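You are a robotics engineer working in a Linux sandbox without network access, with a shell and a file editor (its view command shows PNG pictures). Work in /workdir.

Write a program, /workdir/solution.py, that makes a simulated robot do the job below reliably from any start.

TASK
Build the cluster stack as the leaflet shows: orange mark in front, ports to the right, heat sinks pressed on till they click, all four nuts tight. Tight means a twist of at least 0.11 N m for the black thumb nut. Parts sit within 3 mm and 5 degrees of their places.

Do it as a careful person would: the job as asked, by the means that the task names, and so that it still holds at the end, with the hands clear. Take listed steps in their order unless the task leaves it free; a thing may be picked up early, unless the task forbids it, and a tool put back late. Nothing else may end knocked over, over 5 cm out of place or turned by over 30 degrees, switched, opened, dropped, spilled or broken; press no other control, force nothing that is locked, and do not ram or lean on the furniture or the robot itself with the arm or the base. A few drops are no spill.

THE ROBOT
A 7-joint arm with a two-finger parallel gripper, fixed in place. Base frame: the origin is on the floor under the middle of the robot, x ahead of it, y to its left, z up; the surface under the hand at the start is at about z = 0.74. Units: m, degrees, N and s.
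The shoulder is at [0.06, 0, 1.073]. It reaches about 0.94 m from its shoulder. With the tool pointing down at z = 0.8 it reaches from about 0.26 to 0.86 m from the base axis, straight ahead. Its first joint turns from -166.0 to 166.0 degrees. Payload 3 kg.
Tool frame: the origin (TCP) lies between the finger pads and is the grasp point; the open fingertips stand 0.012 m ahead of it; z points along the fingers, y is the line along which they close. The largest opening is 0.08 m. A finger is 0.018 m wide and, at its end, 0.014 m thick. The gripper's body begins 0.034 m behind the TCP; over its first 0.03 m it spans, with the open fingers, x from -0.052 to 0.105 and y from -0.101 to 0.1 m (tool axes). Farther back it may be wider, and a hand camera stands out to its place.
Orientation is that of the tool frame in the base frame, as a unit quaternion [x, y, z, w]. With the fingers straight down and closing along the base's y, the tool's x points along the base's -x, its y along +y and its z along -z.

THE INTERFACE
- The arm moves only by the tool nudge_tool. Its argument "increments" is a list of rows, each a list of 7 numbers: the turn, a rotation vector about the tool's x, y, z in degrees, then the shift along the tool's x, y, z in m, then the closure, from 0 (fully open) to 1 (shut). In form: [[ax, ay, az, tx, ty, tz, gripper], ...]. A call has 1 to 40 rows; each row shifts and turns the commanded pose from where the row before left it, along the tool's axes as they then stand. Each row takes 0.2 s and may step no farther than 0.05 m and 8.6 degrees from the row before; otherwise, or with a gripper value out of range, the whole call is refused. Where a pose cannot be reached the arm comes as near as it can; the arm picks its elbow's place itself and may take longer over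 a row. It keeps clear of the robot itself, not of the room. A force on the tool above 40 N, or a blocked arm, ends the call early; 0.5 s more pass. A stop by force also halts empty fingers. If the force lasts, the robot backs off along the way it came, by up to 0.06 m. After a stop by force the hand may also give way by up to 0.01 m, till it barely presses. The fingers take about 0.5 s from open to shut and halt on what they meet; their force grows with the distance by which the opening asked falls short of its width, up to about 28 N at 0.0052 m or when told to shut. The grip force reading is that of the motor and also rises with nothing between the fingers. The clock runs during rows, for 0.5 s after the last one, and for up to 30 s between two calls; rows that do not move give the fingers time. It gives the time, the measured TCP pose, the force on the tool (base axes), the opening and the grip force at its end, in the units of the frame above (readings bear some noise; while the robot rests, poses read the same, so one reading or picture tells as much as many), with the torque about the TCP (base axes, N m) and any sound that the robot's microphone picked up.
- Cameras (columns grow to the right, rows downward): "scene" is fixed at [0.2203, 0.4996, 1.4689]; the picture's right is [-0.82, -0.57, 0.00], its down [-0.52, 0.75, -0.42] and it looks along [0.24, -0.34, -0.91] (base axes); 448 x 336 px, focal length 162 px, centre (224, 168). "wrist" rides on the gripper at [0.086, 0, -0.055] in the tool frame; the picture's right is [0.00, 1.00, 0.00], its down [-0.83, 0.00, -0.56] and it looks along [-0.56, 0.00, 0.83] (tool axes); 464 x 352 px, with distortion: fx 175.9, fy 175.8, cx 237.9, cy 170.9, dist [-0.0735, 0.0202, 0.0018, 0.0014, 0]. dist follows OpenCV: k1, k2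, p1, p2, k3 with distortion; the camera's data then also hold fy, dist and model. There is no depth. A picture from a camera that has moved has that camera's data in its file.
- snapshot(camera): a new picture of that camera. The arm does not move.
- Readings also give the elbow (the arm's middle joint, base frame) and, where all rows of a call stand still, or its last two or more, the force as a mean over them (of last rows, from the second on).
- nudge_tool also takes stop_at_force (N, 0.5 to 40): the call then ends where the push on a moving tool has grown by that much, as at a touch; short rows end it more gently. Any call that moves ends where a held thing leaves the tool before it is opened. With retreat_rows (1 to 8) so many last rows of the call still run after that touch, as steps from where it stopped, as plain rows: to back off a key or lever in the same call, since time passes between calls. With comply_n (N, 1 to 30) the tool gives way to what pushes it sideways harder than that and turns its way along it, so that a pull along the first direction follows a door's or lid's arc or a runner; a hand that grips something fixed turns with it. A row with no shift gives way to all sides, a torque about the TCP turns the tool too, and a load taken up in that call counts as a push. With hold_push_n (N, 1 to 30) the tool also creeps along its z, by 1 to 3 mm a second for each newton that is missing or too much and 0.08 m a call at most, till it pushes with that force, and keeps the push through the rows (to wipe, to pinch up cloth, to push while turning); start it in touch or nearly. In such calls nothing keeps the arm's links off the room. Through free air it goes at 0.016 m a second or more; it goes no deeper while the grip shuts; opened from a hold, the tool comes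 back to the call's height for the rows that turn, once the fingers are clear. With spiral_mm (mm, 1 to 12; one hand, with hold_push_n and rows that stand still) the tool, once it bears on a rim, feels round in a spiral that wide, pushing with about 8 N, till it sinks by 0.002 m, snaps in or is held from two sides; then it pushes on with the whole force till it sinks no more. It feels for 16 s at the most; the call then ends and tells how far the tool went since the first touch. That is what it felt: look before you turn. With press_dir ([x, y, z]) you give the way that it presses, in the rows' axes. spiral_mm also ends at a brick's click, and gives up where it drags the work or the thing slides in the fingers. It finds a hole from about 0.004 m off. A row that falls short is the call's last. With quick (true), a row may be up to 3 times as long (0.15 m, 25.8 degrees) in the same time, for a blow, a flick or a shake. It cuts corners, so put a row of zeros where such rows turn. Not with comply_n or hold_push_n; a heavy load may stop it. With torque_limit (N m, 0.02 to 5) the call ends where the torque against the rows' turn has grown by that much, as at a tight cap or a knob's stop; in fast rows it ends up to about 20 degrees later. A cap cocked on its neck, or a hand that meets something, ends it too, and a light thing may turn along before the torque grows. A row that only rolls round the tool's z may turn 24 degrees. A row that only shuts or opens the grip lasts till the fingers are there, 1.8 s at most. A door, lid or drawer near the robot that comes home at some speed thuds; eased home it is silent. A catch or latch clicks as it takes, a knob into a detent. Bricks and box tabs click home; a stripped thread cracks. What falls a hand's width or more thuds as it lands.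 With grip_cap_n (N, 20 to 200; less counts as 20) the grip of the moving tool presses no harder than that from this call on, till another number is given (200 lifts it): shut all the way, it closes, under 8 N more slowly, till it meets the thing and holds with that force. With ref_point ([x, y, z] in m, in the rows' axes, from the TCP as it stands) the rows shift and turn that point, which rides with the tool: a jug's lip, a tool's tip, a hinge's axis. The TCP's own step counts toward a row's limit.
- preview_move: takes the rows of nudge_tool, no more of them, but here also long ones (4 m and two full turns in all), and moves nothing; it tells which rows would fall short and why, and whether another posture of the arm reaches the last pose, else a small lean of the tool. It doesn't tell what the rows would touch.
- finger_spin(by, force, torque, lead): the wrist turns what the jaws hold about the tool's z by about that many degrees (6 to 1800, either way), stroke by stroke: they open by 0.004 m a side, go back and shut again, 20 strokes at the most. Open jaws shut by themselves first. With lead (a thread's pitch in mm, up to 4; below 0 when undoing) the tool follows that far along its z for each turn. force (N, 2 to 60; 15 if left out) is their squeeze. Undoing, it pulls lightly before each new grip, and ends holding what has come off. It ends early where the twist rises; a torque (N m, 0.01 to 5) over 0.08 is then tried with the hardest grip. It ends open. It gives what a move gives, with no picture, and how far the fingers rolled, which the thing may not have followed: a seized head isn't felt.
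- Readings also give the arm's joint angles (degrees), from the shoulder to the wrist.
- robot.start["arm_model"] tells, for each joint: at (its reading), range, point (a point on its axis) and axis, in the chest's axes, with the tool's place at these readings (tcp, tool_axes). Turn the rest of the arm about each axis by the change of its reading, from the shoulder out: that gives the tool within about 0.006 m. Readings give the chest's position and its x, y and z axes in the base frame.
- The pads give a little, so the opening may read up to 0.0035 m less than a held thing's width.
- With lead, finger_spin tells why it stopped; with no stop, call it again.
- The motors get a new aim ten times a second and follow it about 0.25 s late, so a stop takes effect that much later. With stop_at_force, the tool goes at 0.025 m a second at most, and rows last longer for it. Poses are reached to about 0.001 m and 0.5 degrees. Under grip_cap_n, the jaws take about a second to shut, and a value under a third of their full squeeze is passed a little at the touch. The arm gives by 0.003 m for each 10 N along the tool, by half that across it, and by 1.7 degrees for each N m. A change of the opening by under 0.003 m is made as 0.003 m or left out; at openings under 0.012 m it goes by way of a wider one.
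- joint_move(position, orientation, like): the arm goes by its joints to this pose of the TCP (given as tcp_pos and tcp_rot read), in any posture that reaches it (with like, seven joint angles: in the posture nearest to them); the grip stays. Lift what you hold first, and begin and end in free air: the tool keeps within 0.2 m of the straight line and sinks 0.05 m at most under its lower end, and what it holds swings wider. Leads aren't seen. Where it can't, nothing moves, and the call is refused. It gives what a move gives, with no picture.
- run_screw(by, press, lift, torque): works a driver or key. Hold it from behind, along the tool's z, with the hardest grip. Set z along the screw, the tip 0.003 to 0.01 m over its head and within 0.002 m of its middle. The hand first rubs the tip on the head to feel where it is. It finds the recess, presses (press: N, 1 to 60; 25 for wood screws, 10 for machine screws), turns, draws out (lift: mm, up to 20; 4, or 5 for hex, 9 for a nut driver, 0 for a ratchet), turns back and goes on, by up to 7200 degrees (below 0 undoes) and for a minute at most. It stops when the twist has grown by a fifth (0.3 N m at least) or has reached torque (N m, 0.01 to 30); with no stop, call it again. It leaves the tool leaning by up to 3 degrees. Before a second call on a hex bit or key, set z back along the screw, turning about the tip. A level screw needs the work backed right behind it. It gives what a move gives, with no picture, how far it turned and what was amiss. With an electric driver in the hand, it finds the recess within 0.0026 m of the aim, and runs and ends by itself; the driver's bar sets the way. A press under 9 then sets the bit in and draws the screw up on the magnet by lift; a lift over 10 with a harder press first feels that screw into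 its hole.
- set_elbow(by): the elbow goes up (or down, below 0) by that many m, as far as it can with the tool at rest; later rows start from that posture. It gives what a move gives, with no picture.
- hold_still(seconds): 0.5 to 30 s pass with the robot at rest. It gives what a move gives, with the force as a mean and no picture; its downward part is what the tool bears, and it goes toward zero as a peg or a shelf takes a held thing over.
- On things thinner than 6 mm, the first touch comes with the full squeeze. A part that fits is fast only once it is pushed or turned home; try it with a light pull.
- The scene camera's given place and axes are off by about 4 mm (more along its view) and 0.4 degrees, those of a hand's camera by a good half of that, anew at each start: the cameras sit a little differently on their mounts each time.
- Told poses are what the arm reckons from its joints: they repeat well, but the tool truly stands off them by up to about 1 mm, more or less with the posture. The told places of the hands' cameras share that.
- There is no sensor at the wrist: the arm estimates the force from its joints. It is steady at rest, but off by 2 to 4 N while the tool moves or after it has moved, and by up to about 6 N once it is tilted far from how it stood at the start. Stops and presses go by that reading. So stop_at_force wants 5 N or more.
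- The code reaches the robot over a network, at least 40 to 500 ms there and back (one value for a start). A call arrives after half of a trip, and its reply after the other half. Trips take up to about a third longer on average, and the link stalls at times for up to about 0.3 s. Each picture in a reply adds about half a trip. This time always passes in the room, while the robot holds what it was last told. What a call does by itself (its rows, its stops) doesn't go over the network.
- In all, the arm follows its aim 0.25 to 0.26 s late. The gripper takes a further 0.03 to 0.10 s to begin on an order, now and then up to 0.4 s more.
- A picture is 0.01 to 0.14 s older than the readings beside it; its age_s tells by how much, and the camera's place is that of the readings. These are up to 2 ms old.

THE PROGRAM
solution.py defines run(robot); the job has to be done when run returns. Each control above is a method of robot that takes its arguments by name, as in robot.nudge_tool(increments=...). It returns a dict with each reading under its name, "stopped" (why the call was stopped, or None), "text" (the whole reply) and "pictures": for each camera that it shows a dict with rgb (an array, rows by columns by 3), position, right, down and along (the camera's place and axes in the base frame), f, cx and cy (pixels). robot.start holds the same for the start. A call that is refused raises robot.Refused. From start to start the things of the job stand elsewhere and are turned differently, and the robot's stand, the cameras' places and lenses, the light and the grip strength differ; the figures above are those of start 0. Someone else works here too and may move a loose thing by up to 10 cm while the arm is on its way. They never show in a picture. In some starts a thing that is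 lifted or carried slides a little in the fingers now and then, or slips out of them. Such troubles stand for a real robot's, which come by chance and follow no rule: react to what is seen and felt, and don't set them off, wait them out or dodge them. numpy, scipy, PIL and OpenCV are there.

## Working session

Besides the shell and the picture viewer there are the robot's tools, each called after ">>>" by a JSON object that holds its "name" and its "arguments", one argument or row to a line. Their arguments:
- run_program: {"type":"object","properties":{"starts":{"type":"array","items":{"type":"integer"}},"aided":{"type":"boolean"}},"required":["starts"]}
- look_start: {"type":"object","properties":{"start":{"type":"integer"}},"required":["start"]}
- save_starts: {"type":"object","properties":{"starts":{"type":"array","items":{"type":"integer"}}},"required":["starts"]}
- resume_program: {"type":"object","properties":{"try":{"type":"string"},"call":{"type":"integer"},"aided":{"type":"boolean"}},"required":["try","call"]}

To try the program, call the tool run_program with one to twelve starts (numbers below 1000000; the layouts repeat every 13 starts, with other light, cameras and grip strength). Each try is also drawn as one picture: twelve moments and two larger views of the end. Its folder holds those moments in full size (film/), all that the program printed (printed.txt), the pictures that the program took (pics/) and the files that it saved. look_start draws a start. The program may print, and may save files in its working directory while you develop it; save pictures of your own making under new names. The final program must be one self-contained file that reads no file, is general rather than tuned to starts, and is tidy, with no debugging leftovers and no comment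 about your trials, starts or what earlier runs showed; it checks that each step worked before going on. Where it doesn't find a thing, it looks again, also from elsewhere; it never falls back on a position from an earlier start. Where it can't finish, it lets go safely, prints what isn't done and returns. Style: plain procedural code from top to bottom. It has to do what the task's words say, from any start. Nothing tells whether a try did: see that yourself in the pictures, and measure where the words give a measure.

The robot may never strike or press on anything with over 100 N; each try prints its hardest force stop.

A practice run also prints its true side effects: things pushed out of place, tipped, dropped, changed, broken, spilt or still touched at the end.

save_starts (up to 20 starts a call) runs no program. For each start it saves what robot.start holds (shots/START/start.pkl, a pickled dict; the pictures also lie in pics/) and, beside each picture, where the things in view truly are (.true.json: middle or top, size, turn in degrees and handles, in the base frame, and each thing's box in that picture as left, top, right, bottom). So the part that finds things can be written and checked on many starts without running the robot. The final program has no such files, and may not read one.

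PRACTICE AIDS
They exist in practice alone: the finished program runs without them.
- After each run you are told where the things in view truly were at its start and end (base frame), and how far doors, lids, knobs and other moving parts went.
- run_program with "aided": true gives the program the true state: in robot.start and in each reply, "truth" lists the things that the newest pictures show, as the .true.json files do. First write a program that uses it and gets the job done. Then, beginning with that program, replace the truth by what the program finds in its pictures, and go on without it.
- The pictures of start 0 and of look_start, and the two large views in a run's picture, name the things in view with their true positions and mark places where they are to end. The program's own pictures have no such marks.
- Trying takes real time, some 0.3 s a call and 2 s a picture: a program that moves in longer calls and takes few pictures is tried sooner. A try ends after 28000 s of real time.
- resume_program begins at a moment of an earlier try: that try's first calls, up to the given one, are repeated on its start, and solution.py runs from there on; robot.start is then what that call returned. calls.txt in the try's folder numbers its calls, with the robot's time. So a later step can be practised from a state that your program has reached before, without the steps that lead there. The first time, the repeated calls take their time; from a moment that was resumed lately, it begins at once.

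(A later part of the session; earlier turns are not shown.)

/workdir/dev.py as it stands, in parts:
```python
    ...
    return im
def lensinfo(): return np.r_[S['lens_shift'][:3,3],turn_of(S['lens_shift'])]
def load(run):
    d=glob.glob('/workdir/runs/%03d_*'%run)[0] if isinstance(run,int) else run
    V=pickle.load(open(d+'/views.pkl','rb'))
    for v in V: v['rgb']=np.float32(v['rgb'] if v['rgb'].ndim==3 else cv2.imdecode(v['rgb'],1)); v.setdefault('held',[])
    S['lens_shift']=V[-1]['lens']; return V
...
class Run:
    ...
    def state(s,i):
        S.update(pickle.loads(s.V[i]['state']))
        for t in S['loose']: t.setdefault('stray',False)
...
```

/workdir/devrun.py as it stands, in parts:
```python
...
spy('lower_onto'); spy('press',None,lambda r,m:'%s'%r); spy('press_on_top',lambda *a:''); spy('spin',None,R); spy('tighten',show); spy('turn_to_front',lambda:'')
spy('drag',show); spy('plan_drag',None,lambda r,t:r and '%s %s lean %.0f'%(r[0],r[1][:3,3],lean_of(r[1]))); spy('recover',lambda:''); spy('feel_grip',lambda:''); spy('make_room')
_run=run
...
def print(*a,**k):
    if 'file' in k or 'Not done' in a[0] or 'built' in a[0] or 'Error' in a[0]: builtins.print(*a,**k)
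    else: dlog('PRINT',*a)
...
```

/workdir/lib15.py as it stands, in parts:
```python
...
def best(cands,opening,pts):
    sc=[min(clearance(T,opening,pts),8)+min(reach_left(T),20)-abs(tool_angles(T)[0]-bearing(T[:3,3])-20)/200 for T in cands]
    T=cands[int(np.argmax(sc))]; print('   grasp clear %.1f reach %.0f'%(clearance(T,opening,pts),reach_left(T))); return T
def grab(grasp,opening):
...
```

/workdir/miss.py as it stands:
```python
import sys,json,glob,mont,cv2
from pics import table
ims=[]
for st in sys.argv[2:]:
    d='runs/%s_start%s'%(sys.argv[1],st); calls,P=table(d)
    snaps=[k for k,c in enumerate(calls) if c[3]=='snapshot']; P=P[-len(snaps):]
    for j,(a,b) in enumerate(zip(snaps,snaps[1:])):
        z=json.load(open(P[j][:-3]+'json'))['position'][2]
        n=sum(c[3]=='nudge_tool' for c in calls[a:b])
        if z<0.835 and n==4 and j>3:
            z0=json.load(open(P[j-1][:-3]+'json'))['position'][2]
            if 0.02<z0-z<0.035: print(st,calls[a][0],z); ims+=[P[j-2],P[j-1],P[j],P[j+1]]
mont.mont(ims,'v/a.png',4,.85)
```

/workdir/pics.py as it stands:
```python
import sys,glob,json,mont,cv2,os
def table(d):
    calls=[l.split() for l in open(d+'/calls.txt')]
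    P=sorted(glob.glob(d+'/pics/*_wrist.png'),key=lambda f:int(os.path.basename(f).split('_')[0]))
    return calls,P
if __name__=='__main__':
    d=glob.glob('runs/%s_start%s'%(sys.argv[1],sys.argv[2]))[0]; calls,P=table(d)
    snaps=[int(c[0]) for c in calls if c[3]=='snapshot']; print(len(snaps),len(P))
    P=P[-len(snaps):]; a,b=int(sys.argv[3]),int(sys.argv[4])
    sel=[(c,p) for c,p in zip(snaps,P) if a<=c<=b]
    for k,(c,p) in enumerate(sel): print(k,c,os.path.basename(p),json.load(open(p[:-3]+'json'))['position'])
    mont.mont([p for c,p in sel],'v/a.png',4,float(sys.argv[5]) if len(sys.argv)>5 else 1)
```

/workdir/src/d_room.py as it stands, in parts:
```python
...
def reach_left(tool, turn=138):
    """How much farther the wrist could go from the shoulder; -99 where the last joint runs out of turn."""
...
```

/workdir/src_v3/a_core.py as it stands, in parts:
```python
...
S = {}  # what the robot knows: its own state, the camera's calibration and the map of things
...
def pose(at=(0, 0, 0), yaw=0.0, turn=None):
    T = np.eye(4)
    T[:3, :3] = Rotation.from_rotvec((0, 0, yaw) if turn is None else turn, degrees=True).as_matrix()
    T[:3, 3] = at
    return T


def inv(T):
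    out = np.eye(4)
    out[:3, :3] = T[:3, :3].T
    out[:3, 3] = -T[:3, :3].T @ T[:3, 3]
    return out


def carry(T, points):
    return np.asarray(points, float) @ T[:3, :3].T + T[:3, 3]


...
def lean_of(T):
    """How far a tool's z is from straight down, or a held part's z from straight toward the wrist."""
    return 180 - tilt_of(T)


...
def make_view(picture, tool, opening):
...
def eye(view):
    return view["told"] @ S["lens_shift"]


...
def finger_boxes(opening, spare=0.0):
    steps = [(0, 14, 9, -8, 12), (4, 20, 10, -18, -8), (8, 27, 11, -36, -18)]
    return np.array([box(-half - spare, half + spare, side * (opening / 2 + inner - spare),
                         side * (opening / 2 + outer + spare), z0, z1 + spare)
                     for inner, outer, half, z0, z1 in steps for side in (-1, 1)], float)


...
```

View /workdir/runs/035_start230/film.png

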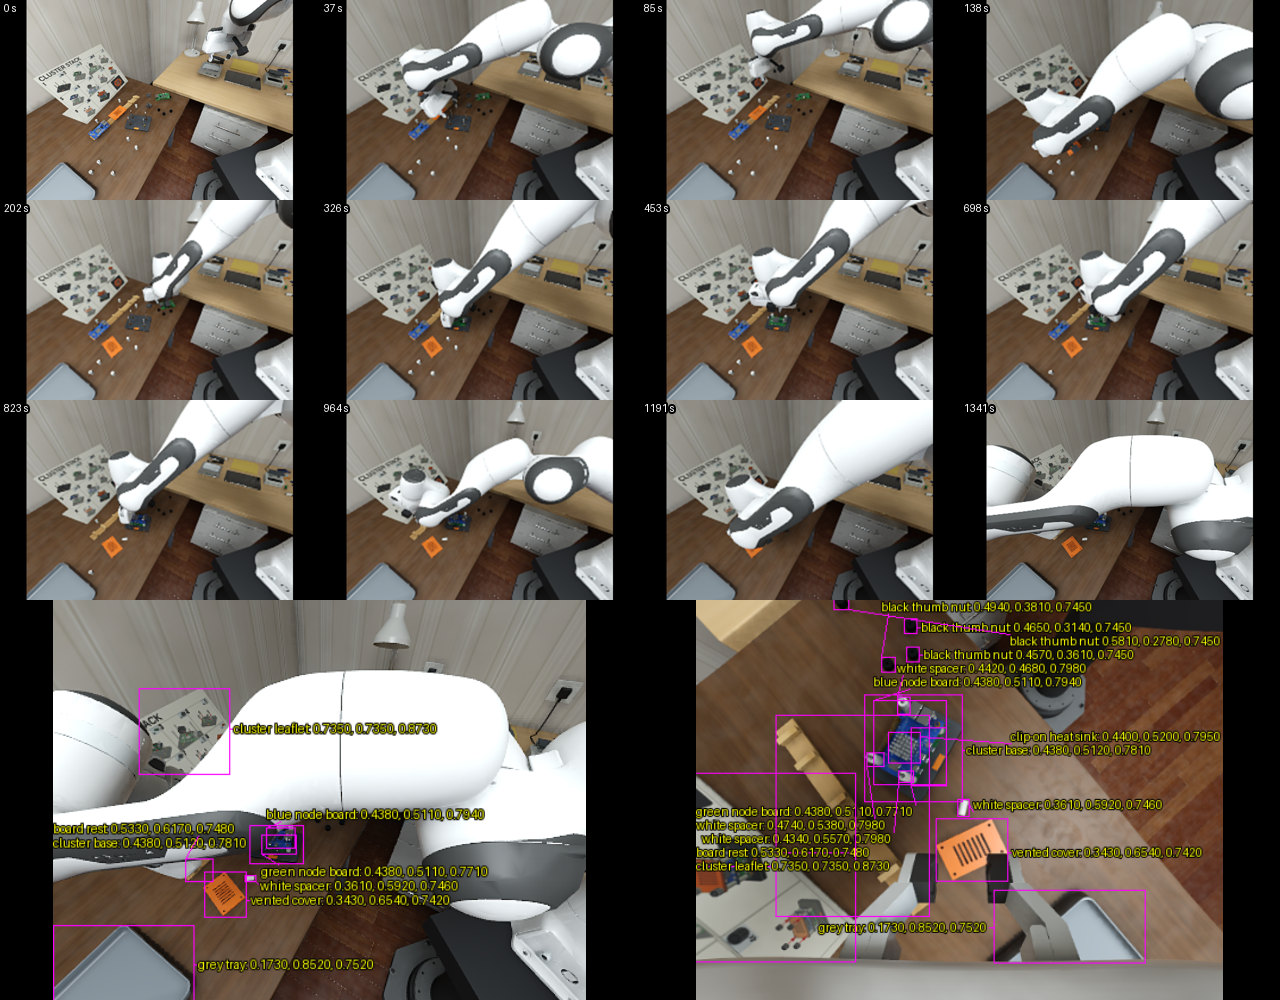

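```bash
cd /workdir && awk '{printf "%s:%s:%s ", $1,$2,substr($4,1,5)}' runs/035_start230/calls.txt | tr ' ' '\n' | sed -n '590,816p' | tr '\n' ' '; echo; python3 pics.py 035 230 600 700 0.5 | awk '{printf "%s:%s %s%s%s; ", $1,$2,$4,$5,$6}'; head -3 runs/035_start230/calls.txt; cat runs/035_start230/pics/$(ls runs/035_start230/pics | grep json | tail -1)
```

```text
590:961.5:previ 591:961.5:previ 592:961.6:previ 593:961.7:previ 594:961.8:previ 595:963.7:nudge 596:968.3:nudge 597:968.4:snaps 598:969.4:nudge 599:969.4:snaps 600:972.6:nudge 601:972.7:snaps 602:973.7:nudge 603:975.5:nudge 604:975.5:snaps 605:975.7:previ 606:979.1:nudge 607:979.1:snaps 608:982.1:nudge 609:983.5:nudge 610:985.3:nudge 611:988.6:nudge 612:988.7:snaps 613:992.3:nudge 614:992.4:snaps 615:996.0:nudge 616:996.0:snaps 617:998.1:nudge 618:1001.3:nudge 619:1001.4:snaps 620:1002.4:nudge 621:1002.4:snaps 622:1005.6:nudge 623:1005.7:snaps 624:1006.7:nudge 625:1008.4:nudge 626:1008.5:snaps 627:1011.8:nudge 628:1011.9:snaps 629:1012.9:nudge 630:1013.0:snaps 631:1014.0:nudge 632:1014.1:snaps 633:1019.5:nudge 634:1020.8:nudge 635:1022.6:nudge 636:1025.3:nudge 637:1025.4:snaps 638:1029.0:nudge 639:1029.1:snaps 640:1032.7:nudge 641:1032.7:snaps 642:1035.5:nudge 643:1035.6:snaps 644:1039.2:nudge 645:1039.2:snaps 646:1042.9:nudge 647:1042.9:snaps 648:1045.1:previ 649:1045.9:nudge 650:1050.1:nudge 651:1050.1:snaps 652:1050.9:nudge 653:1051.9:nudge 654:1055.7:nudge 655:1055.7:snaps 656:1059.3:nudge 657:1059.4:snaps 658:1063.0:nudge 659:1064.2:set_e 660:1064.3:snaps 661:1066.6:previ 662:1067.3:nudge 663:1072.8:nudge 664:1072.8:snaps 665:1073.6:nudge 666:1074.6:nudge 667:1078.8:nudge 668:1078.8:snaps 669:1082.4:nudge 670:1082.5:snaps 671:1086.1:nudge 672:1087.4:set_e 673:1087.5:snaps 674:1089.7:previ 675:1090.4:nudge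 676:1095.1:nudge 677:1095.1:snaps 678:1096.1:nudge 679:1100.2:nudge 680:1100.2:snaps 681:1103.8:nudge 682:1103.9:snaps 683:1107.5:nudge 684:1107.5:snaps 685:1109.8:previ 686:1110.5:nudge 687:1116.5:nudge 688:1116.6:snaps 689:1117.4:nudge 690:1118.5:nudge 691:1122.5:nudge 692:1122.5:snaps 693:1126.2:nudge 694:1127.1:set_e 695:1127.2:snaps 696:1130.8:nudge 697:1131.9:set_e 698:1132.0:snaps 699:1134.3:previ 700:1135.0:nudge 701:1140.3:nudge 702:1140.3:snaps 703:1141.1:nudge 704:1141.9:nudge 705:1145.5:nudge 706:1145.5:snaps 707:1149.1:nudge 708:1149.2:snaps 709:1152.8:nudge 710:1152.9:snaps 711:1155.2:previ 712:1156.0:nudge 713:1162.2:nudge 714:1162.2:snaps 715:1163.0:nudge 716:1164.0:nudge 717:1168.2:nudge 718:1168.2:snaps 719:1171.8:nudge 720:1171.9:snaps 721:1175.5:nudge 722:1176.9:set_e 723:1176.9:snaps 724:1179.2:previ 725:1180.0:nudge 726:1184.8:nudge 727:1184.8:snaps 728:1185.6:nudge 729:1186.6:nudge 730:1190.6:nudge 731:1190.6:snaps 732:1194.2:nudge 733:1194.3:snaps 734:1197.9:nudge 735:1198.0:snaps 736:1200.2:previ 737:1201.0:nudge 738:1206.1:nudge 739:1206.2:snaps 740:1207.0:nudge 741:1207.7:nudge 742:1211.7:nudge 743:1211.8:snaps 744:1215.4:nudge 745:1215.5:snaps 746:1219.0:nudge 747:1220.2:set_e 748:1220.3:snaps 749:1222.5:previ 750:1223.3:nudge 751:1228.5:nudge 752:1228.6:snaps 753:1229.4:nudge 754:1230.3:nudge 755:1233.9:nudge 756:1233.9:snaps 757:1237.5:nudge 758:1237.6:snaps 759:1241.2:nudge 760:1242.2:set_e 761:1242.2:snaps 762:1244.5:previ 763:1245.3:nudge 764:1250.5:nudge 765:1250.6:snaps 766:1251.6:nudge 767:1255.8:nudge 768:1255.9:snaps 769:1259.5:nudge 770:1259.6:snaps 771:1263.2:nudge 772:1264.5:set_e 773:1264.6:snaps 774:1267.0:previ 775:1267.8:nudge 776:1272.7:nudge 777:1272.8:snaps 778:1273.6:nudge 779:1274.5:nudge 780:1278.5:nudge 781:1278.6:snaps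 782:1282.2:nudge 783:1282.2:snaps 784:1285.8:nudge 785:1286.8:set_e 786:1286.8:snaps 787:1289.0:previ 788:1289.8:nudge 789:1295.5:nudge 790:1295.5:snaps 791:1296.3:nudge 792:1297.3:nudge 793:1301.2:nudge 794:1301.3:snaps 795:1304.9:nudge 796:1305.0:snaps 797:1308.6:nudge 798:1308.6:snaps 799:1310.8:previ 800:1311.6:nudge 801:1316.7:nudge 802:1316.7:snaps 803:1317.5:nudge 804:1321.2:nudge 805:1321.2:snaps 806:1324.8:nudge 807:1324.9:snaps 808:1328.5:nudge 809:1328.5:snaps 810:1331.0:previ 811:1331.8:nudge 812:1337.2:nudge 813:1337.3:snaps 814:1338.3:nudge 815:1339.2:nudge 816:1340.8:nudge 
305:306 ; 0:601 [0.4287,0.664,0.7685]; 1:604 [0.4284,0.6638,0.7982]; 2:607 [0.1734,0.6309,0.7921]; 3:612 [0.1689,0.704,0.8754]; 4:614 [0.2386,0.6115,0.8752]; 5:616 [0.3368,0.6729,0.8748]; 6:619 [0.2684,0.6119,0.8494]; 7:621 [0.2694,0.6137,0.8499]; 8:623 [0.2692,0.6139,0.8201]; 9:626 [0.2695,0.6139,0.8497]; 10:628 [0.4276,0.4704,0.914]; 11:630 [0.4269,0.4705,0.9062]; 12:632 [0.4267,0.4712,0.9068]; 13:637 [0.5059,0.4602,0.9168]; 14:639 [0.3922,0.4368,0.9158]; 15:641 [0.3599,0.5488,0.9161]; 16:643 [0.2784,0.6149,0.8724]; 17:645 [0.3282,0.5106,0.8717]; 18:647 [0.4366,0.5515,0.8719]; 19:651 [0.3614,0.5777,0.8758]; 20:655 [0.2982,0.5325,0.8707]; 21:657 [0.4134,0.524,0.8711]; 22:660 [0.4322,0.6383,0.8707]; 23:664 [0.3622,0.5786,0.8919]; 24:668 [0.4446,0.5745,0.8709]; 25:670 [0.3503,0.507,0.8703]; 26:673 [0.276,0.5951,0.8714]; 27:677 [0.3625,0.5791,0.9007]; 28:680 [0.2812,0.5578,0.8705]; 29:682 [0.3861,0.5105,0.871]; 30:684 [0.444,0.6113,0.8701]; 31:688 [0.3612,0.5778,0.8729]; 32:692 [0.4357,0.5528,0.8702]; 33:695 [0.328,0.5123,0.8702]; 34:698 [0.2778,0.6166,0.8697]; 1 0.1 s snapshot
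2 4.3 s nudge_tool
3 4.3 s snapshot
{"position": [0.3615, 0.5787, 0.8923], "right": [-0.9978, -0.0673, 0.0035], "down": [-0.0673, 0.9977, -0.0146], "along": [-0.0026, -0.0147, -0.9999], "f": 175.9, "cx": 237.9, "cy": 170.9, "fy": 175.8, "dist": [-0.0735, 0.0202, 0.0018, 0.0014, 0], "model": "radial", "age_s": 0.089}
```

View /workdir/v/a.png

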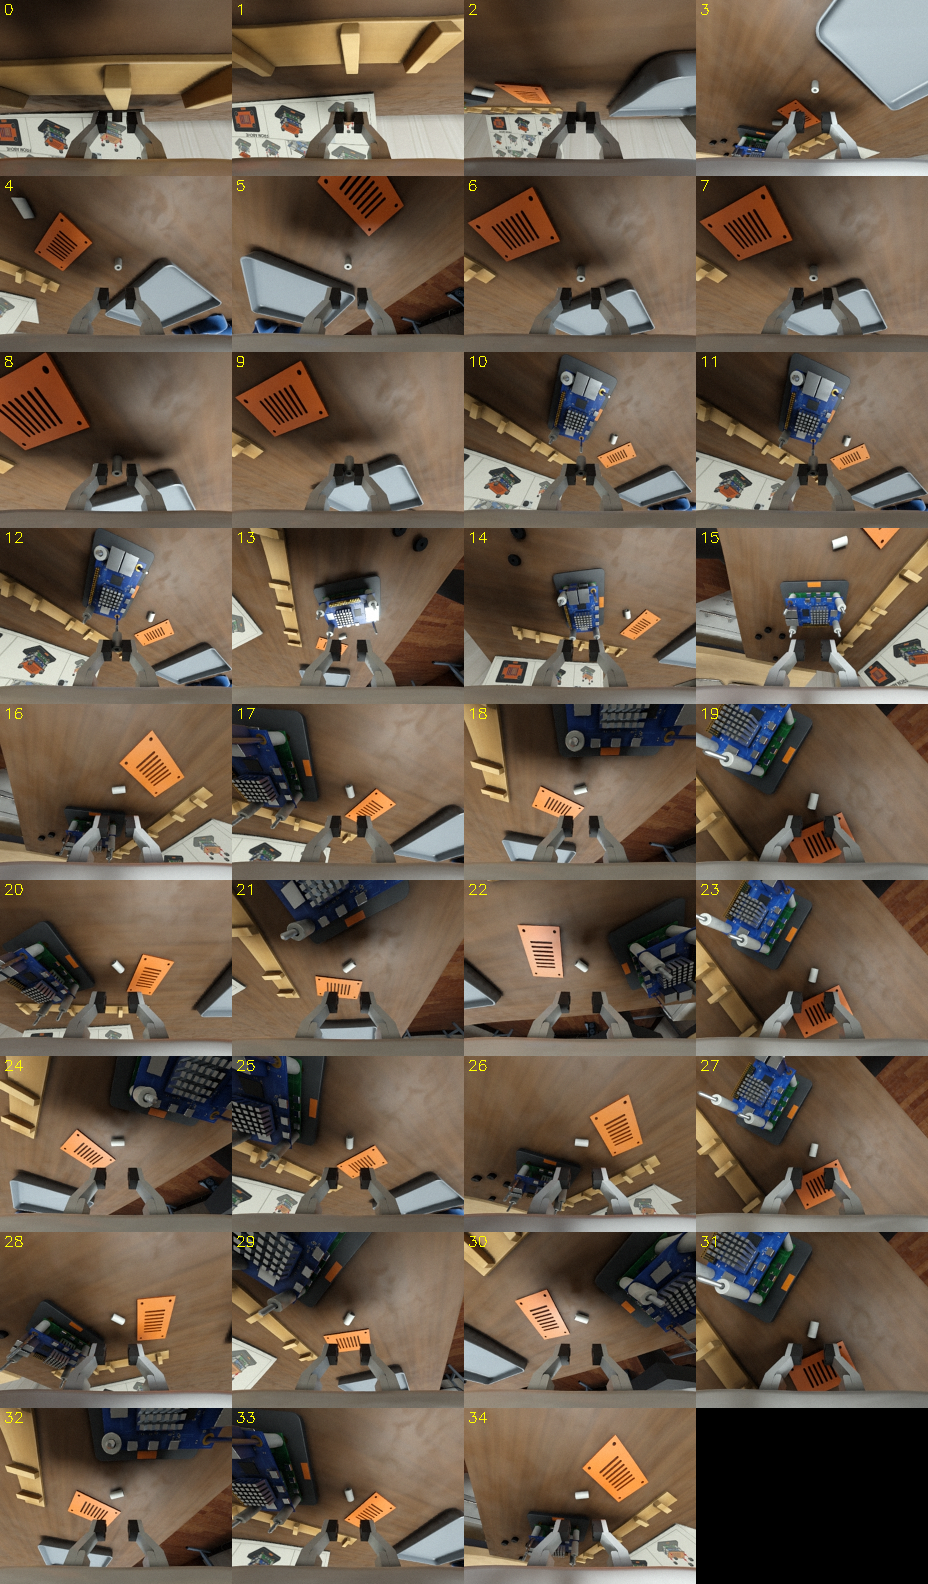

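```bash
cd /workdir && python3 miss.py 035 224 225; awk '{printf "%s:%s:%s ", $1,$2,substr($4,1,5)}' runs/035_start224/calls.txt | tr ' ' '\n' | sed -n '500,660p' | tr '\n' ' '
```

```text
224 573 0.8244
225 335 0.8171
225 591 0.815
500:768.0:nudge 501:768.0:snaps 502:770.3:nudge 503:774.1:nudge 504:774.1:snaps 505:775.2:nudge 506:775.2:snaps 507:778.5:nudge 508:778.5:snaps 509:779.6:nudge 510:781.3:nudge 511:781.4:snaps 512:784.8:nudge 513:784.9:snaps 514:786.0:nudge 515:786.0:snaps 516:787.1:nudge 517:787.1:snaps 518:792.4:nudge 519:793.7:nudge 520:795.5:nudge 521:798.0:nudge 522:798.1:snaps 523:801.8:nudge 524:801.8:snaps 525:805.5:nudge 526:805.5:snaps 527:809.4:nudge 528:809.4:snaps 529:813.1:nudge 530:813.1:snaps 531:816.8:nudge 532:816.9:snaps 533:817.9:previ 534:817.9:previ 535:818.0:previ 536:819.6:nudge 537:823.8:nudge 538:823.8:snaps 539:824.9:nudge 540:824.9:snaps 541:828.1:nudge 542:828.2:snaps 543:829.2:nudge 544:831.0:nudge 545:831.1:snaps 546:837.1:nudge 547:837.1:snaps 548:838.2:nudge 549:838.3:snaps 550:839.4:nudge 551:839.5:snaps 552:844.7:nudge 553:846.0:nudge 554:847.8:nudge 555:850.7:nudge 556:850.8:snaps 557:854.5:nudge 558:854.5:snaps 559:858.1:nudge 560:858.2:snaps 561:861.3:nudge 562:861.4:snaps 563:865.0:nudge 564:865.1:snaps 565:868.7:nudge 566:868.8:snaps 567:871.3:nudge 568:873.7:nudge 569:873.7:snaps 570:874.8:nudge 571:874.8:snaps 572:878.1:nudge 573:878.1:snaps 574:879.1:nudge 575:880.1:nudge 576:881.9:nudge 577:884.3:nudge 578:884.4:snaps 579:888.0:nudge 580:888.1:snaps 581:891.7:nudge 582:891.8:snaps 583:892.9:previ 584:892.9:previ 585:893.9:nudge 586:896.6:nudge 587:896.7:snaps 588:897.7:nudge 589:897.8:snaps 590:900.9:nudge 591:900.9:snaps 592:901.9:nudge 593:902.7:nudge 594:903.8:nudge 595:904.7:nudge 596:906.5:nudge 597:909.7:nudge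 598:909.8:snaps 599:913.4:nudge 600:913.5:snaps 601:917.1:nudge 602:917.2:snaps 603:920.3:nudge 604:920.4:snaps 605:924.0:nudge 606:924.1:snaps 607:927.8:nudge 608:927.8:snaps 609:931.2:nudge 610:934.6:nudge 611:934.7:snaps 612:938.3:nudge 613:938.4:snaps 614:942.0:nudge 615:942.1:snaps 616:953.3:nudge 617:953.4:snaps 618:955.8:nudge 619:955.8:snaps 620:958.2:nudge 621:958.3:snaps 622:960.8:nudge 623:960.8:snaps 624:963.2:nudge 625:963.3:snaps 626:965.9:nudge 627:966.0:snaps 628:968.6:nudge 629:968.7:snaps 630:971.5:nudge 631:971.5:snaps 632:974.2:nudge 633:974.2:snaps 634:976.9:nudge 635:976.9:snaps 636:979.8:nudge 637:979.8:snaps 638:982.5:nudge 639:982.5:snaps 640:985.2:nudge 641:985.2:snaps 642:987.9:nudge 643:987.9:snaps 644:990.5:nudge 645:990.6:snaps 646:995.4:nudge 647:1001.0:nudge 648:1001.0:snaps 649:1004.7:nudge 650:1004.7:snaps 651:1008.4:nudge 652:1009.4:set_e 653:1009.5:snaps 654:1019.5:nudge 655:1019.6:snaps 656:1022.0:nudge 657:1022.1:snaps 658:1024.5:nudge 659:1024.6:snaps 660:1027.0:nudge 
```

```bash
cd /workdir && python3 pics.py 035 224 562 615 0.85 | awk '{printf "%s:%s %s%s%s; ", $1,$2,$4,$5,$6}'
```

```text
445:446 ; 0:562 [0.8509,0.0337,0.888]; 1:564 [0.8024,-0.0701,0.877]; 2:566 [0.8987,-0.129,0.901]; 3:569 [0.8918,-0.1264,0.8483]; 4:571 [0.8906,-0.1251,0.8533]; 5:573 [0.8975,-0.1264,0.8244]; 6:578 [0.9319,-0.1132,0.9103]; 7:580 [0.8196,-0.1019,0.8824]; 8:582 [0.8216,0.0137,0.8802]; 9:587 [0.8625,0.0484,0.8257]; 10:589 [0.8604,0.0499,0.8297]; 11:591 [0.8681,0.0451,0.8015]; 12:598 [0.7098,0.0969,0.9152]; 13:600 [0.6412,0.0038,0.9157]; 14:602 [0.7282,-0.0721,0.9153]; 15:604 [0.8825,-0.1277,0.9133]; 16:606 [0.8036,-0.0457,0.8925]; 17:608 [0.8766,0.0421,0.909]; 18:611 [0.8414,0.0008,0.8506]; 19:613 [0.8766,-0.1078,0.871]; 20:615 [0.9751,-0.0763,0.9228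]; 
```

View /workdir/v/a.png

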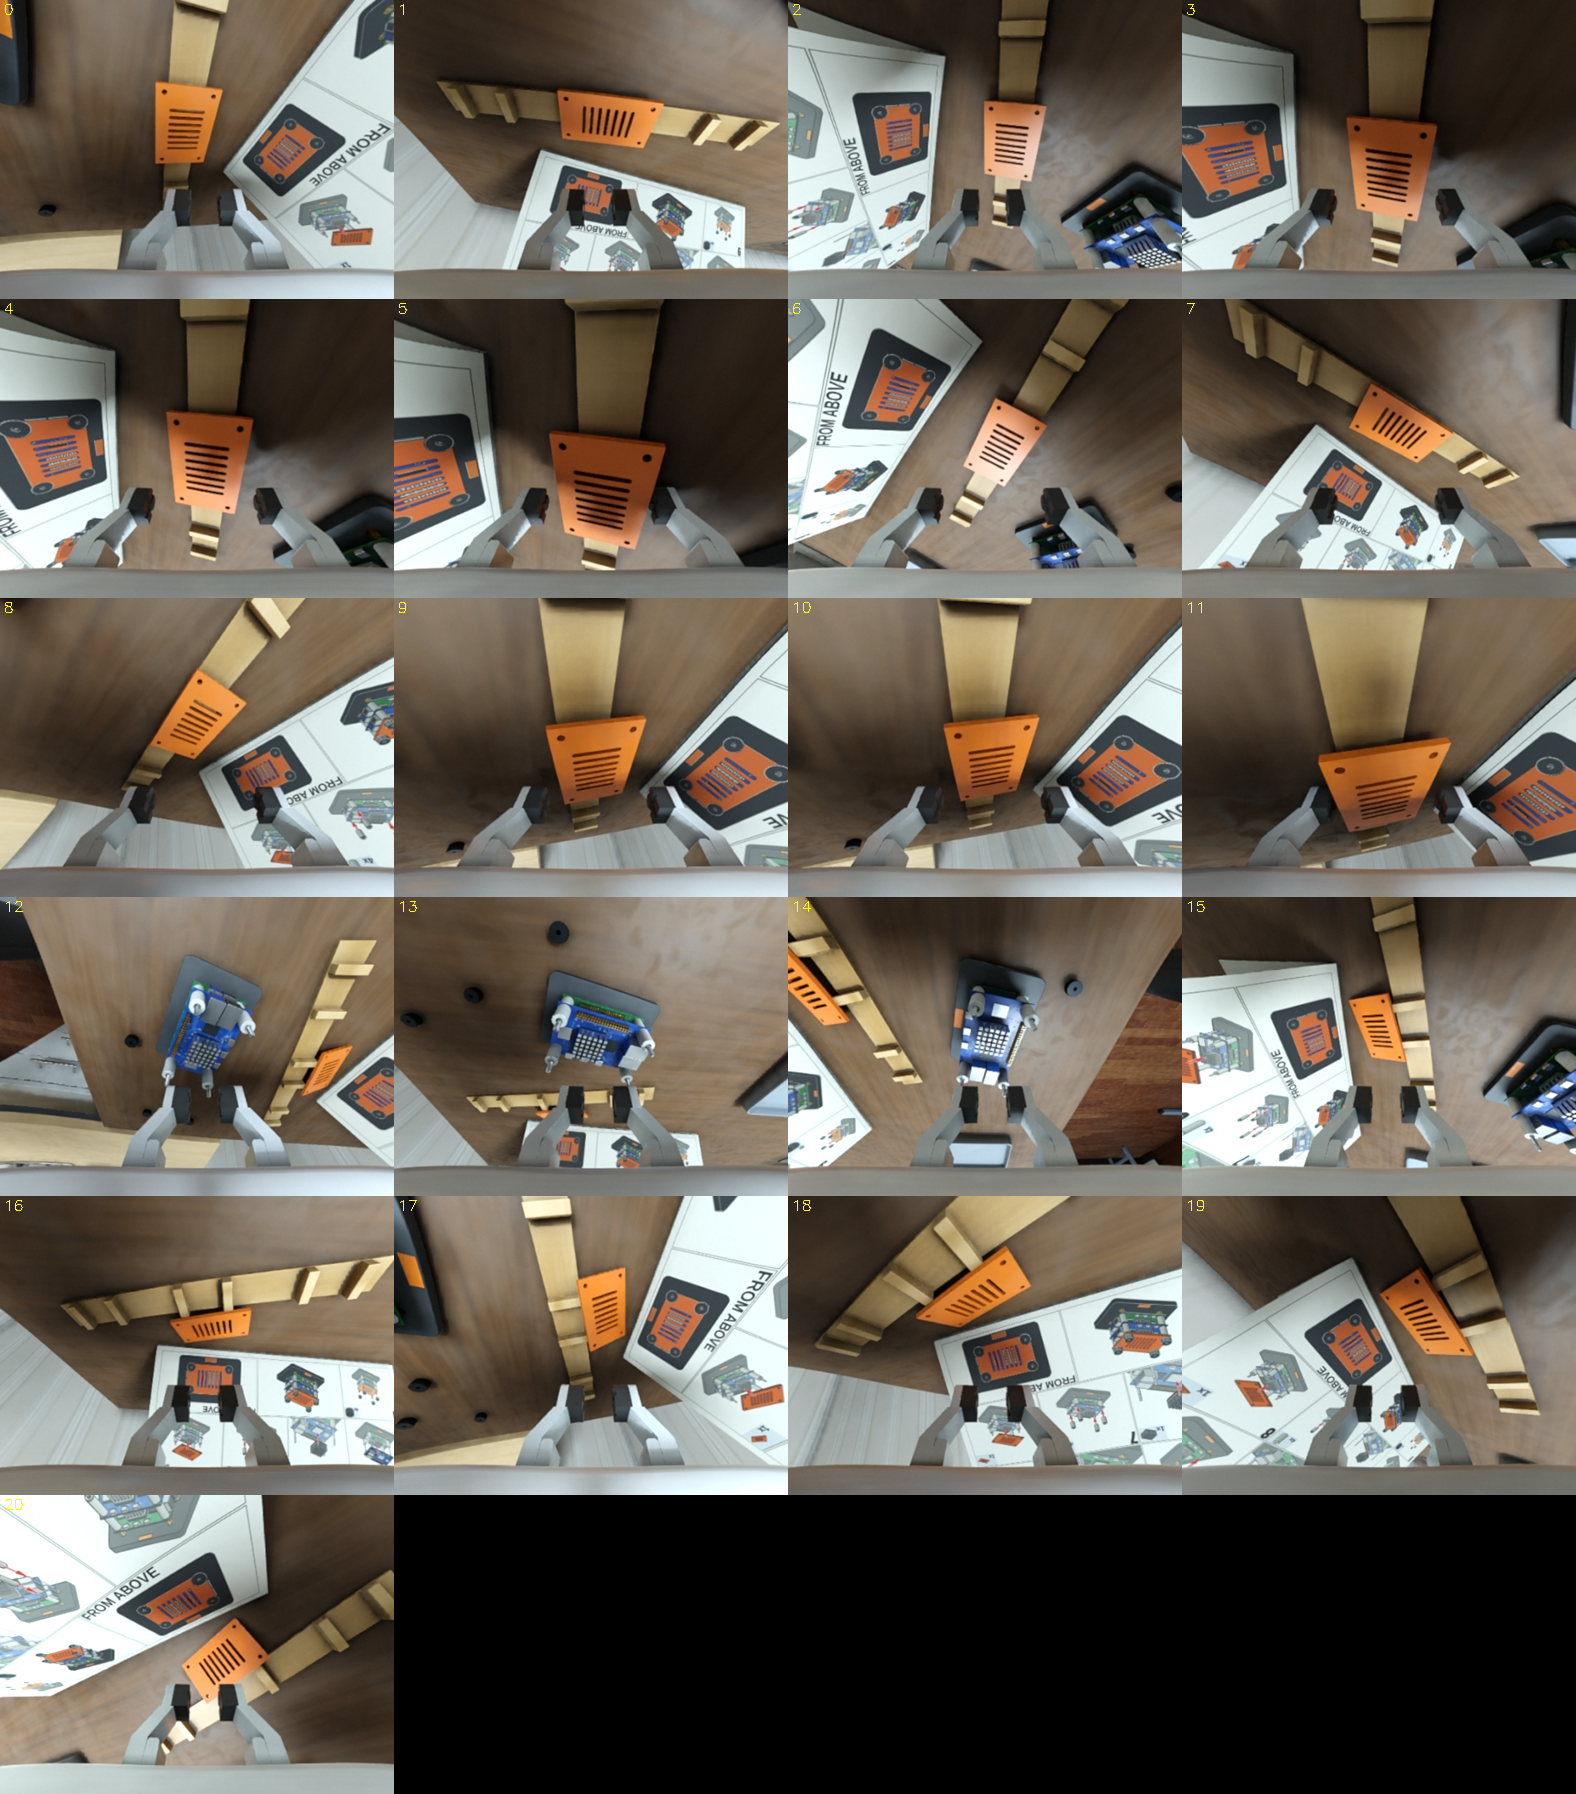

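```bash
cd /workdir && cat > cov.py <<'EOF'
from dev import *
import json,sys
from pics import table
r=Run(31,106); r.state(60); S['lens_shift']=np.eye(4); S['held']=None
def views(run,st):
    calls,P=table('runs/%s_start%d'%(run,st)); snaps=[int(c[0]) for c in calls if c[3]=='snapshot']; P=P[-len(snaps):]
    def pv(c,opening=67):
        f=P[snaps.index(c)]; j=json.load(open(f[:-3]+'json')); j['rgb']=cv2.imread(f)[:,:,::-1]
        v=make_view(j,np.eye(4),opening); v['tool']=v['told']@inv(S['mount']); return v
    return pv,snaps,calls
if __name__=='__main__':
  print(S['mount']); print(finger_boxes(67))
  for run,st,cs,C in (('035',224,(573,591),pose((894,-45,756),-79)),('035',225,(591,609,611,613),pose((907,13,756),-81)),('034',223,(536,554),pose((505,663,756),-44))):
    pv,snaps,calls=views(run,st)
    for c in cs:
        if c not in snaps: continue
        T=pv(c)['tool']; E=carry(inv(T)@C,[[x,y,z] for y in(-29,29) for z in (0,4) for x in (-46,46)]).reshape(4,2,3)
        at=[(a+(b-a)*(-a[0]/(b[0]-a[0])))[1:].round(1) for a,b in E]
        print(st,c,T[:3,3],'lean %.0f'%lean_of(T),'roll %.1f pitch %.1f'%(np.degrees(np.arcsin(T[2,1])),np.degrees(np.arcsin(T[2,0]))),'edges (y,z)',*at,'mid x %.0f'%(inv(T)@C)[0,3],'reach %.0f'%reach_left(T))
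EOF
python3 cov.py; sed -n '/def finger_boxes/,/^$/p' src/*.py; awk '{printf "%s:%s:%s ", $1,$2,substr($4,1,5)}' runs/035_start225/calls.txt | tr ' ' '\n' | sed -n '580,625p' | tr '\n' ' '
```

```text
[[  0.    -0.83  -0.56  85.93]
 [  1.     0.    -0.     0.09]
 [  0.    -0.56   0.83 -54.32]
 [  0.     0.     0.     1.  ]]
[[[ -9.  -47.5  -8. ]
  [  9.  -33.5  12. ]]

 [[ -9.   33.5  -8. ]
  [  9.   47.5  12. ]]

 [[-10.  -53.5 -18. ]
  [ 10.  -37.5  -8. ]]

 [[-10.   37.5 -18. ]
  [ 10.   53.5  -8. ]]

 [[-11.  -60.5 -36. ]
  [ 11.  -41.5 -18. ]]

 [[-11.   41.5 -36. ]
  [ 11.   60.5 -18. ]]]
224 573 [893.7  -44.63 764.11] lean 14 roll -12.9 pitch 5.1 edges (y,z) [29.9  1.5] [29.  -2.4] [-26.7  14.5] [-27.6  10.6] mid x -0 reach 5
224 591 [899.35 -44.09 764.04] lean 16 roll 12.9 pitch -9.8 edges (y,z) [-35.4   0.1] [-34.5  -3.8] [21.1 13.3] [22.   9.3] mid x 2 reach 3
225 591 [877.42 -16.11 762.59] lean 12 roll -11.8 pitch -0.5 edges (y,z) [-3.3  7.4] [-4.1  3.5] [-60.1  19.3] [-60.9  15.4] mid x -24 reach 16
223 536 [504.97 662.89 763.78] lean 13 roll -13.3 pitch 0.3 edges (y,z) [29.9  0.9] [29. -3.] [-26.5  14.3] [-27.4  10.4] mid x -0 reach 39
223 554 [499.02 677.12 763.15] lean 13 roll -13.1 pitch 0.1 edges (y,z) [35.7 -1. ] [34.8 -4.9] [-20.8  12.2] [-21.7   8.3] mid x 14 reach 30
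def finger_boxes(opening, spare=0.0):
    steps = [(0, 14, 9, -8, 12), (4, 20, 10, -18, -8), (8, 27, 11, -36, -18)]
    return np.array([box(-half - spare, half + spare, side * (opening / 2 + inner - spare),
                         side * (opening / 2 + outer + spare), z0, z1 + spare)
                     for inner, outer, half, z0, z1 in steps for side in (-1, 1)], float)

580:967.3:snaps 581:969.8:nudge 582:972.5:nudge 583:972.7:snaps 584:973.8:nudge 585:974.0:snaps 586:975.3:nudge 587:975.5:snaps 588:977.0:nudge 589:977.1:snaps 590:980.5:nudge 591:980.7:snaps 592:981.6:nudge 593:982.6:nudge 594:984.3:nudge 595:986.4:nudge 596:986.5:snaps 597:990.3:nudge 598:990.5:snaps 599:994.2:nudge 600:994.4:snaps 601:998.4:previ 602:999.6:nudge 603:1004.1:nudge 604:1004.3:snaps 605:1010.3:nudge 606:1012.1:nudge 607:1013.6:nudge 608:1015.4:nudge 609:1017.0:nudge 610:1018.9:nudge 611:1020.2:nudge 612:1022.0:nudge 613:1023.7:nudge 614:1027.4:nudge 615:1027.5:snaps 616:1031.3:nudge 617:1031.5:snaps 618:1035.2:nudge 619:1035.4:snaps 620:1037.7:nudge 621:1044.0:nudge 622:1044.1:snaps 623:1045.3:nudge 624:1045.4:snaps 625:1048.8:nudge 
```

```bash
cd /workdir; tail -40 runs/033_start210/solution.py; python3 pics.py 035 225 556 640 0.7 | awk '{printf "%s:%s %s%s%s; ", $1,$2,$4,$5,$6}'
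```

```text
import numpy as np
def run(robot):
    r = robot.start
    print(r["text"][:700])
    r = robot.snapshot(camera="wrist")
    for w in (64, 60, 56, 52, 44, 30):
        r = robot.nudge_tool(increments=[[0, 0, 0, 0, 0, 0, 1 - w / 80]])
        print(w, r["width"], r["grip_force"], r["ft_force"], r["tcp_pos"], r["stopped"], r.get("heard"))
        r = robot.snapshot(camera="wrist")
        print([(t["name"], t["centre"], t.get("tilt")) for t in r.get("truth", []) if t["name"] in ("vented cover", "board rest")])
345:346 ; 0:556 [0.8278,-0.0493,0.8652]; 1:558 [0.8215,0.0665,0.863]; 2:562 [0.7917,-0.0297,0.832]; 3:564 [0.7925,-0.0302,0.8341]; 4:576 [0.7851,0.0667,0.8856]; 5:578 [0.7918,-0.0491,0.8858]; 6:580 [0.9044,-0.0529,0.9131]; 7:583 [0.8736,-0.1048,0.8426]; 8:585 [0.8742,-0.1028,0.845]; 9:587 [0.8741,-0.1027,0.8441]; 10:589 [0.8741,-0.1044,0.844]; 11:591 [0.8794,-0.1032,0.815]; 12:596 [0.862,-0.075,0.894]; 13:598 [0.7783,0.0017,0.8738]; 14:600 [0.8454,0.0946,0.8905]; 15:604 [0.7766,-0.0313,0.8285]; 16:615 [0.8336,-0.097,0.8948]; 17:617 [0.7488,-0.0178,0.8939]; 18:619 [0.8198,0.0731,0.8945]; 19:622 [0.8514,-0.0922,0.8358]; 20:624 [0.8527,-0.0921,0.8369]; 21:626 [0.8528,-0.092,0.8068]; 22:630 [0.8527,-0.0923,0.8367]; 23:632 [0.6451,0.0193,0.9007]; 24:634 [0.6466,0.0197,0.8932]; 25:636 [0.6474,0.0197,0.8928]; 
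```

View /workdir/v/a.png

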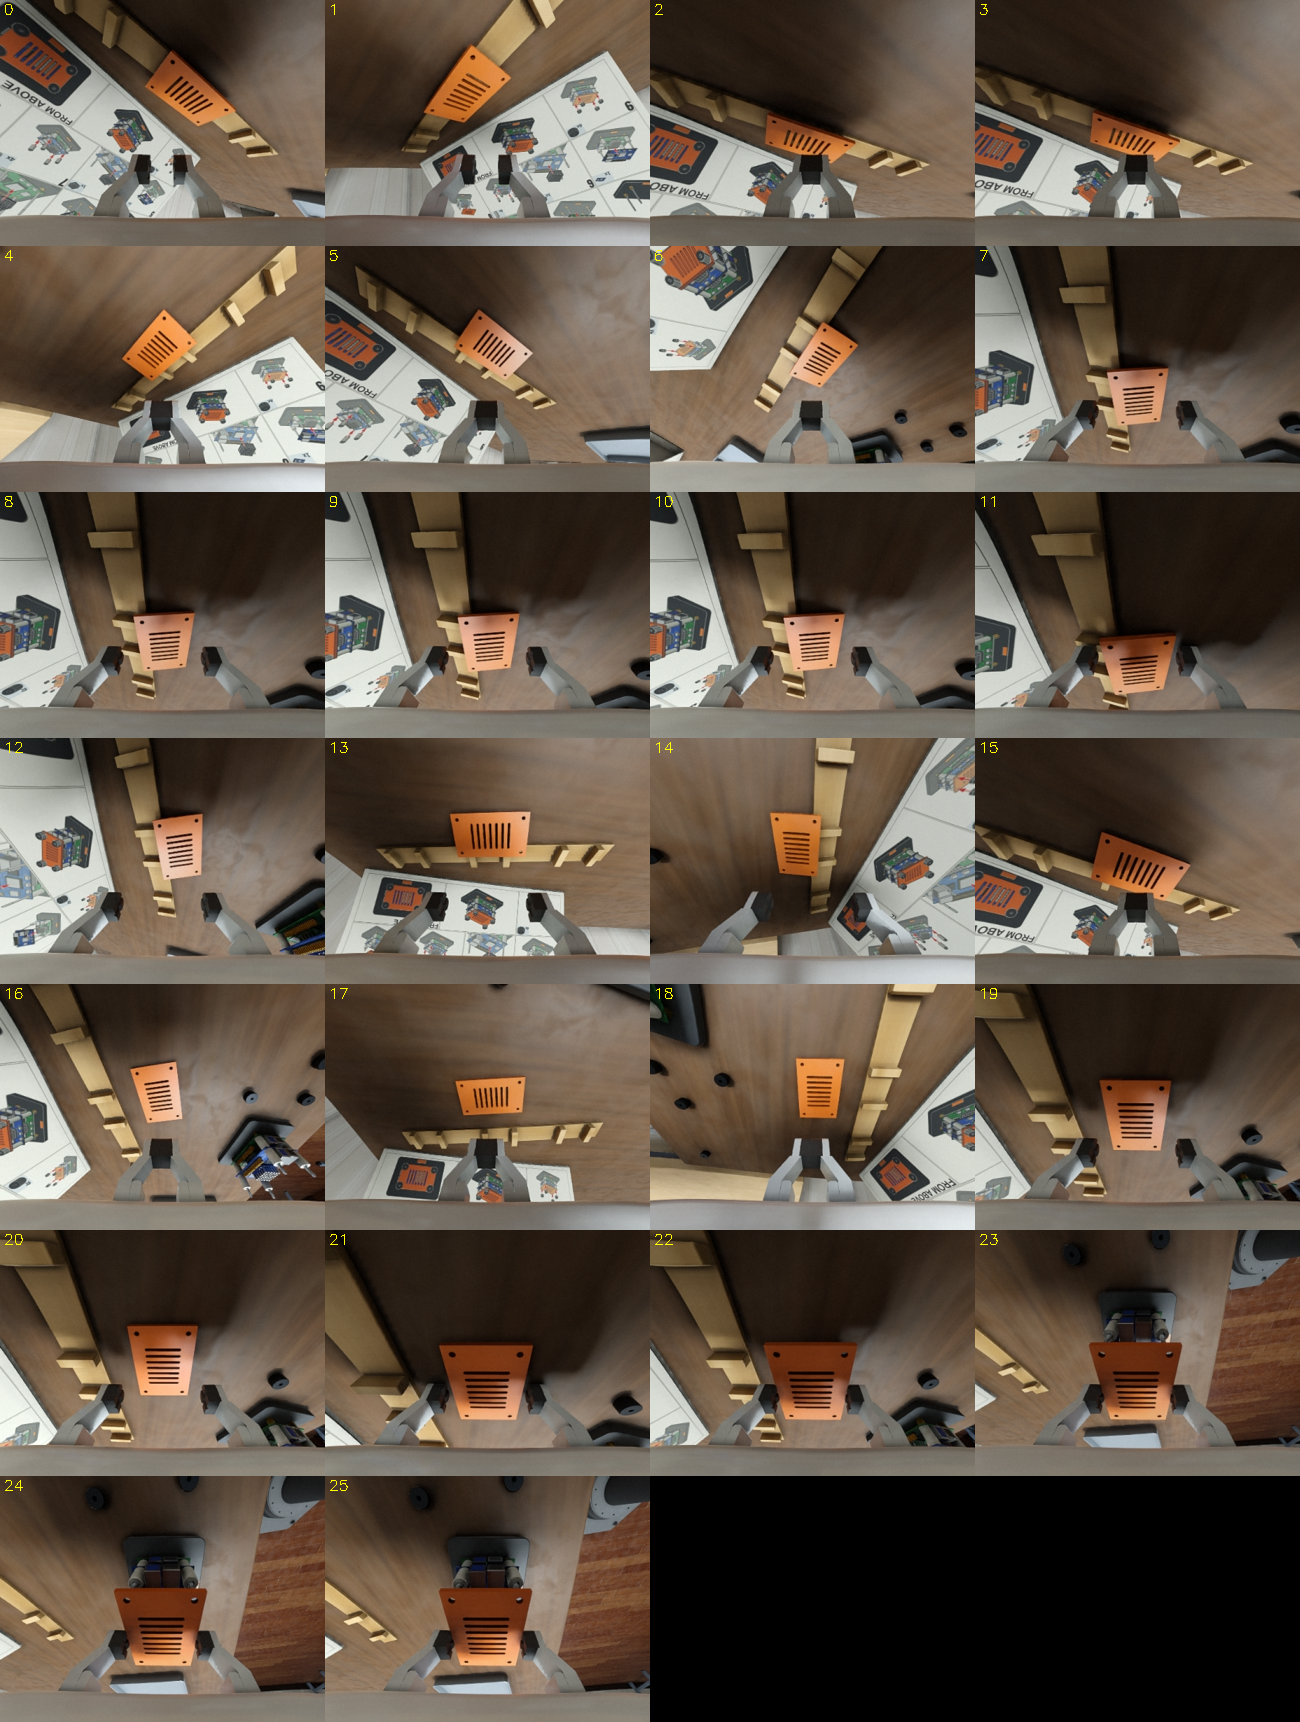

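```bash
cd /workdir && for s in 035_start226 034_start213; do echo $s; python3 - <<EOF
import json
from pics import table
calls,P=table('runs/$s'); first=next(int(c[0]) for c in calls if c[3]=='finger_spin')
print(first, ' '.join('%s:%s'%(c[0],c[3][:3]) for c in calls[first-175:first-20]))
EOF
done
```

```text
035_start226
639 465:sna 466:nud 467:sna 468:nud 469:sna 470:nud 471:sna 472:nud 473:sna 474:nud 475:sna 476:nud 477:sna 478:nud 479:nud 480:nud 481:nud 482:sna 483:nud 484:sna 485:nud 486:sna 487:nud 488:sna 489:nud 490:sna 491:nud 492:sna 493:pre 494:nud 495:nud 496:sna 497:nud 498:sna 499:nud 500:sna 501:nud 502:sna 503:nud 504:nud 505:nud 506:sna 507:nud 508:sna 509:nud 510:sna 511:nud 512:sna 513:nud 514:sna 515:nud 516:sna 517:nud 518:nud 519:nud 520:sna 521:nud 522:sna 523:nud 524:sna 525:nud 526:sna 527:nud 528:sna 529:nud 530:sna 531:nud 532:nud 533:sna 534:nud 535:sna 536:nud 537:sna 538:nud 539:nud 540:sna 541:nud 542:sna 543:nud 544:nud 545:nud 546:sna 547:nud 548:sna 549:nud 550:sna 551:nud 552:sna 553:nud 554:sna 555:nud 556:nud 557:sna 558:nud 559:sna 560:nud 561:sna 562:nud 563:sna 564:nud 565:sna 566:nud 567:sna 568:nud 569:nud 570:sna 571:nud 572:sna 573:nud 574:sna 575:nud 576:nud 577:nud 578:nud 579:nud 580:sna 581:nud 582:nud 583:nud 584:nud 585:sna 586:nud 587:sna 588:nud 589:sna 590:nud 591:nud 592:sna 593:nud 594:sna 595:nud 596:sna 597:nud 598:sna 599:nud 600:sna 601:nud 602:nud 603:nud 604:sna 605:nud 606:sna 607:nud 608:sna 609:nud 610:nud 611:nud 612:nud 613:sna 614:nud 615:sna 616:nud 617:sna 618:nud 619:sna
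034_start213
670 496:nud 497:sna 498:nud 499:sna 500:nud 501:sna 502:nud 503:sna 504:nud 505:sna 506:nud 507:nud 508:nud 509:nud 510:sna 511:nud 512:sna 513:nud 514:sna 515:nud 516:sna 517:nud 518:sna 519:nud 520:sna 521:pre 522:nud 523:nud 524:sna 525:nud 526:sna 527:nud 528:sna 529:nud 530:nud 531:nud 532:sna 533:nud 534:sna 535:nud 536:sna 537:nud 538:sna 539:nud 540:sna 541:nud 542:sna 543:nud 544:nud 545:nud 546:sna 547:nud 548:sna 549:nud 550:sna 551:nud 552:sna 553:nud 554:sna 555:nud 556:sna 557:nud 558:sna 559:nud 560:nud 561:sna 562:nud 563:sna 564:nud 565:nud 566:sna 567:nud 568:sna 569:nud 570:sna 571:nud 572:sna 573:nud 574:sna 575:nud 576:nud 577:nud 578:sna 579:nud 580:sna 581:nud 582:sna 583:nud 584:sna 585:nud 586:sna 587:nud 588:nud 589:sna 590:nud 591:sna 592:nud 593:sna 594:nud 595:sna 596:nud 597:nud 598:sna 599:nud 600:sna 601:nud 602:nud 603:nud 604:nud 605:nud 606:sna 607:nud 608:nud 609:nud 610:nud 611:sna 612:nud 613:sna 614:nud 615:sna 616:nud 617:nud 618:sna 619:nud 620:sna 621:nud 622:nud 623:nud 624:sna 625:nud 626:sna 627:nud 628:sna 629:nud 630:nud 631:nud 632:nud 633:sna 634:nud 635:sna 636:nud 637:set 638:sna 639:nud 640:sna 641:nud 642:sna 643:nud 644:sna 645:nud 646:nud 647:sna 648:nud 649:sna 650:nud
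```

```bash
cd /workdir && python3 pics.py 035 226 492 560 0.8 | awk '{printf "%s:%s %s%s%s; ", $1,$2,$4,$5,$6}'
```

```text
332:333 ; 0:492 [0.8525,0.2829,0.9027]; 1:496 [0.8675,0.256,0.8566]; 2:498 [0.864,0.255,0.8604]; 3:500 [0.8652,0.2552,0.8598]; 4:502 [0.8737,0.2551,0.8316]; 5:506 [0.8741,0.256,0.861]; 6:508 [0.5659,0.2188,0.9062]; 7:510 [0.5655,0.2214,0.9021]; 8:512 [0.5654,0.2213,0.9021]; 9:514 [0.5647,0.2204,0.9012]; 10:516 [0.5655,0.2196,0.9017]; 11:520 [0.6011,0.3348,0.9137]; 12:522 [0.6054,0.2203,0.9143]; 13:524 [0.7209,0.2141,0.9142]; 14:526 [0.5643,0.2197,0.9097]; 15:528 [0.5647,0.2218,0.9013]; 16:530 [0.5641,0.22,0.9008]; 17:533 [0.5638,0.2199,0.9064]; 18:535 [0.5664,0.2195,0.9014]; 19:537 [0.5657,0.2213,0.9015]; 20:540 [0.5653,0.2209,0.9074]; 21:542 [0.5639,0.2212,0.9017]; 22:546 [0.6003,0.3366,0.9132]; 23:548 [0.6046,0.2213,0.9137]; 24:550 [0.7204,0.2146,0.9139]; 25:552 [0.5638,0.2203,0.9091]; 26:554 [0.5646,0.2198,0.9013]; 27:557 [0.5652,0.2201,0.907]; 28:559 [0.5649,0.2215,0.9021]; 
```

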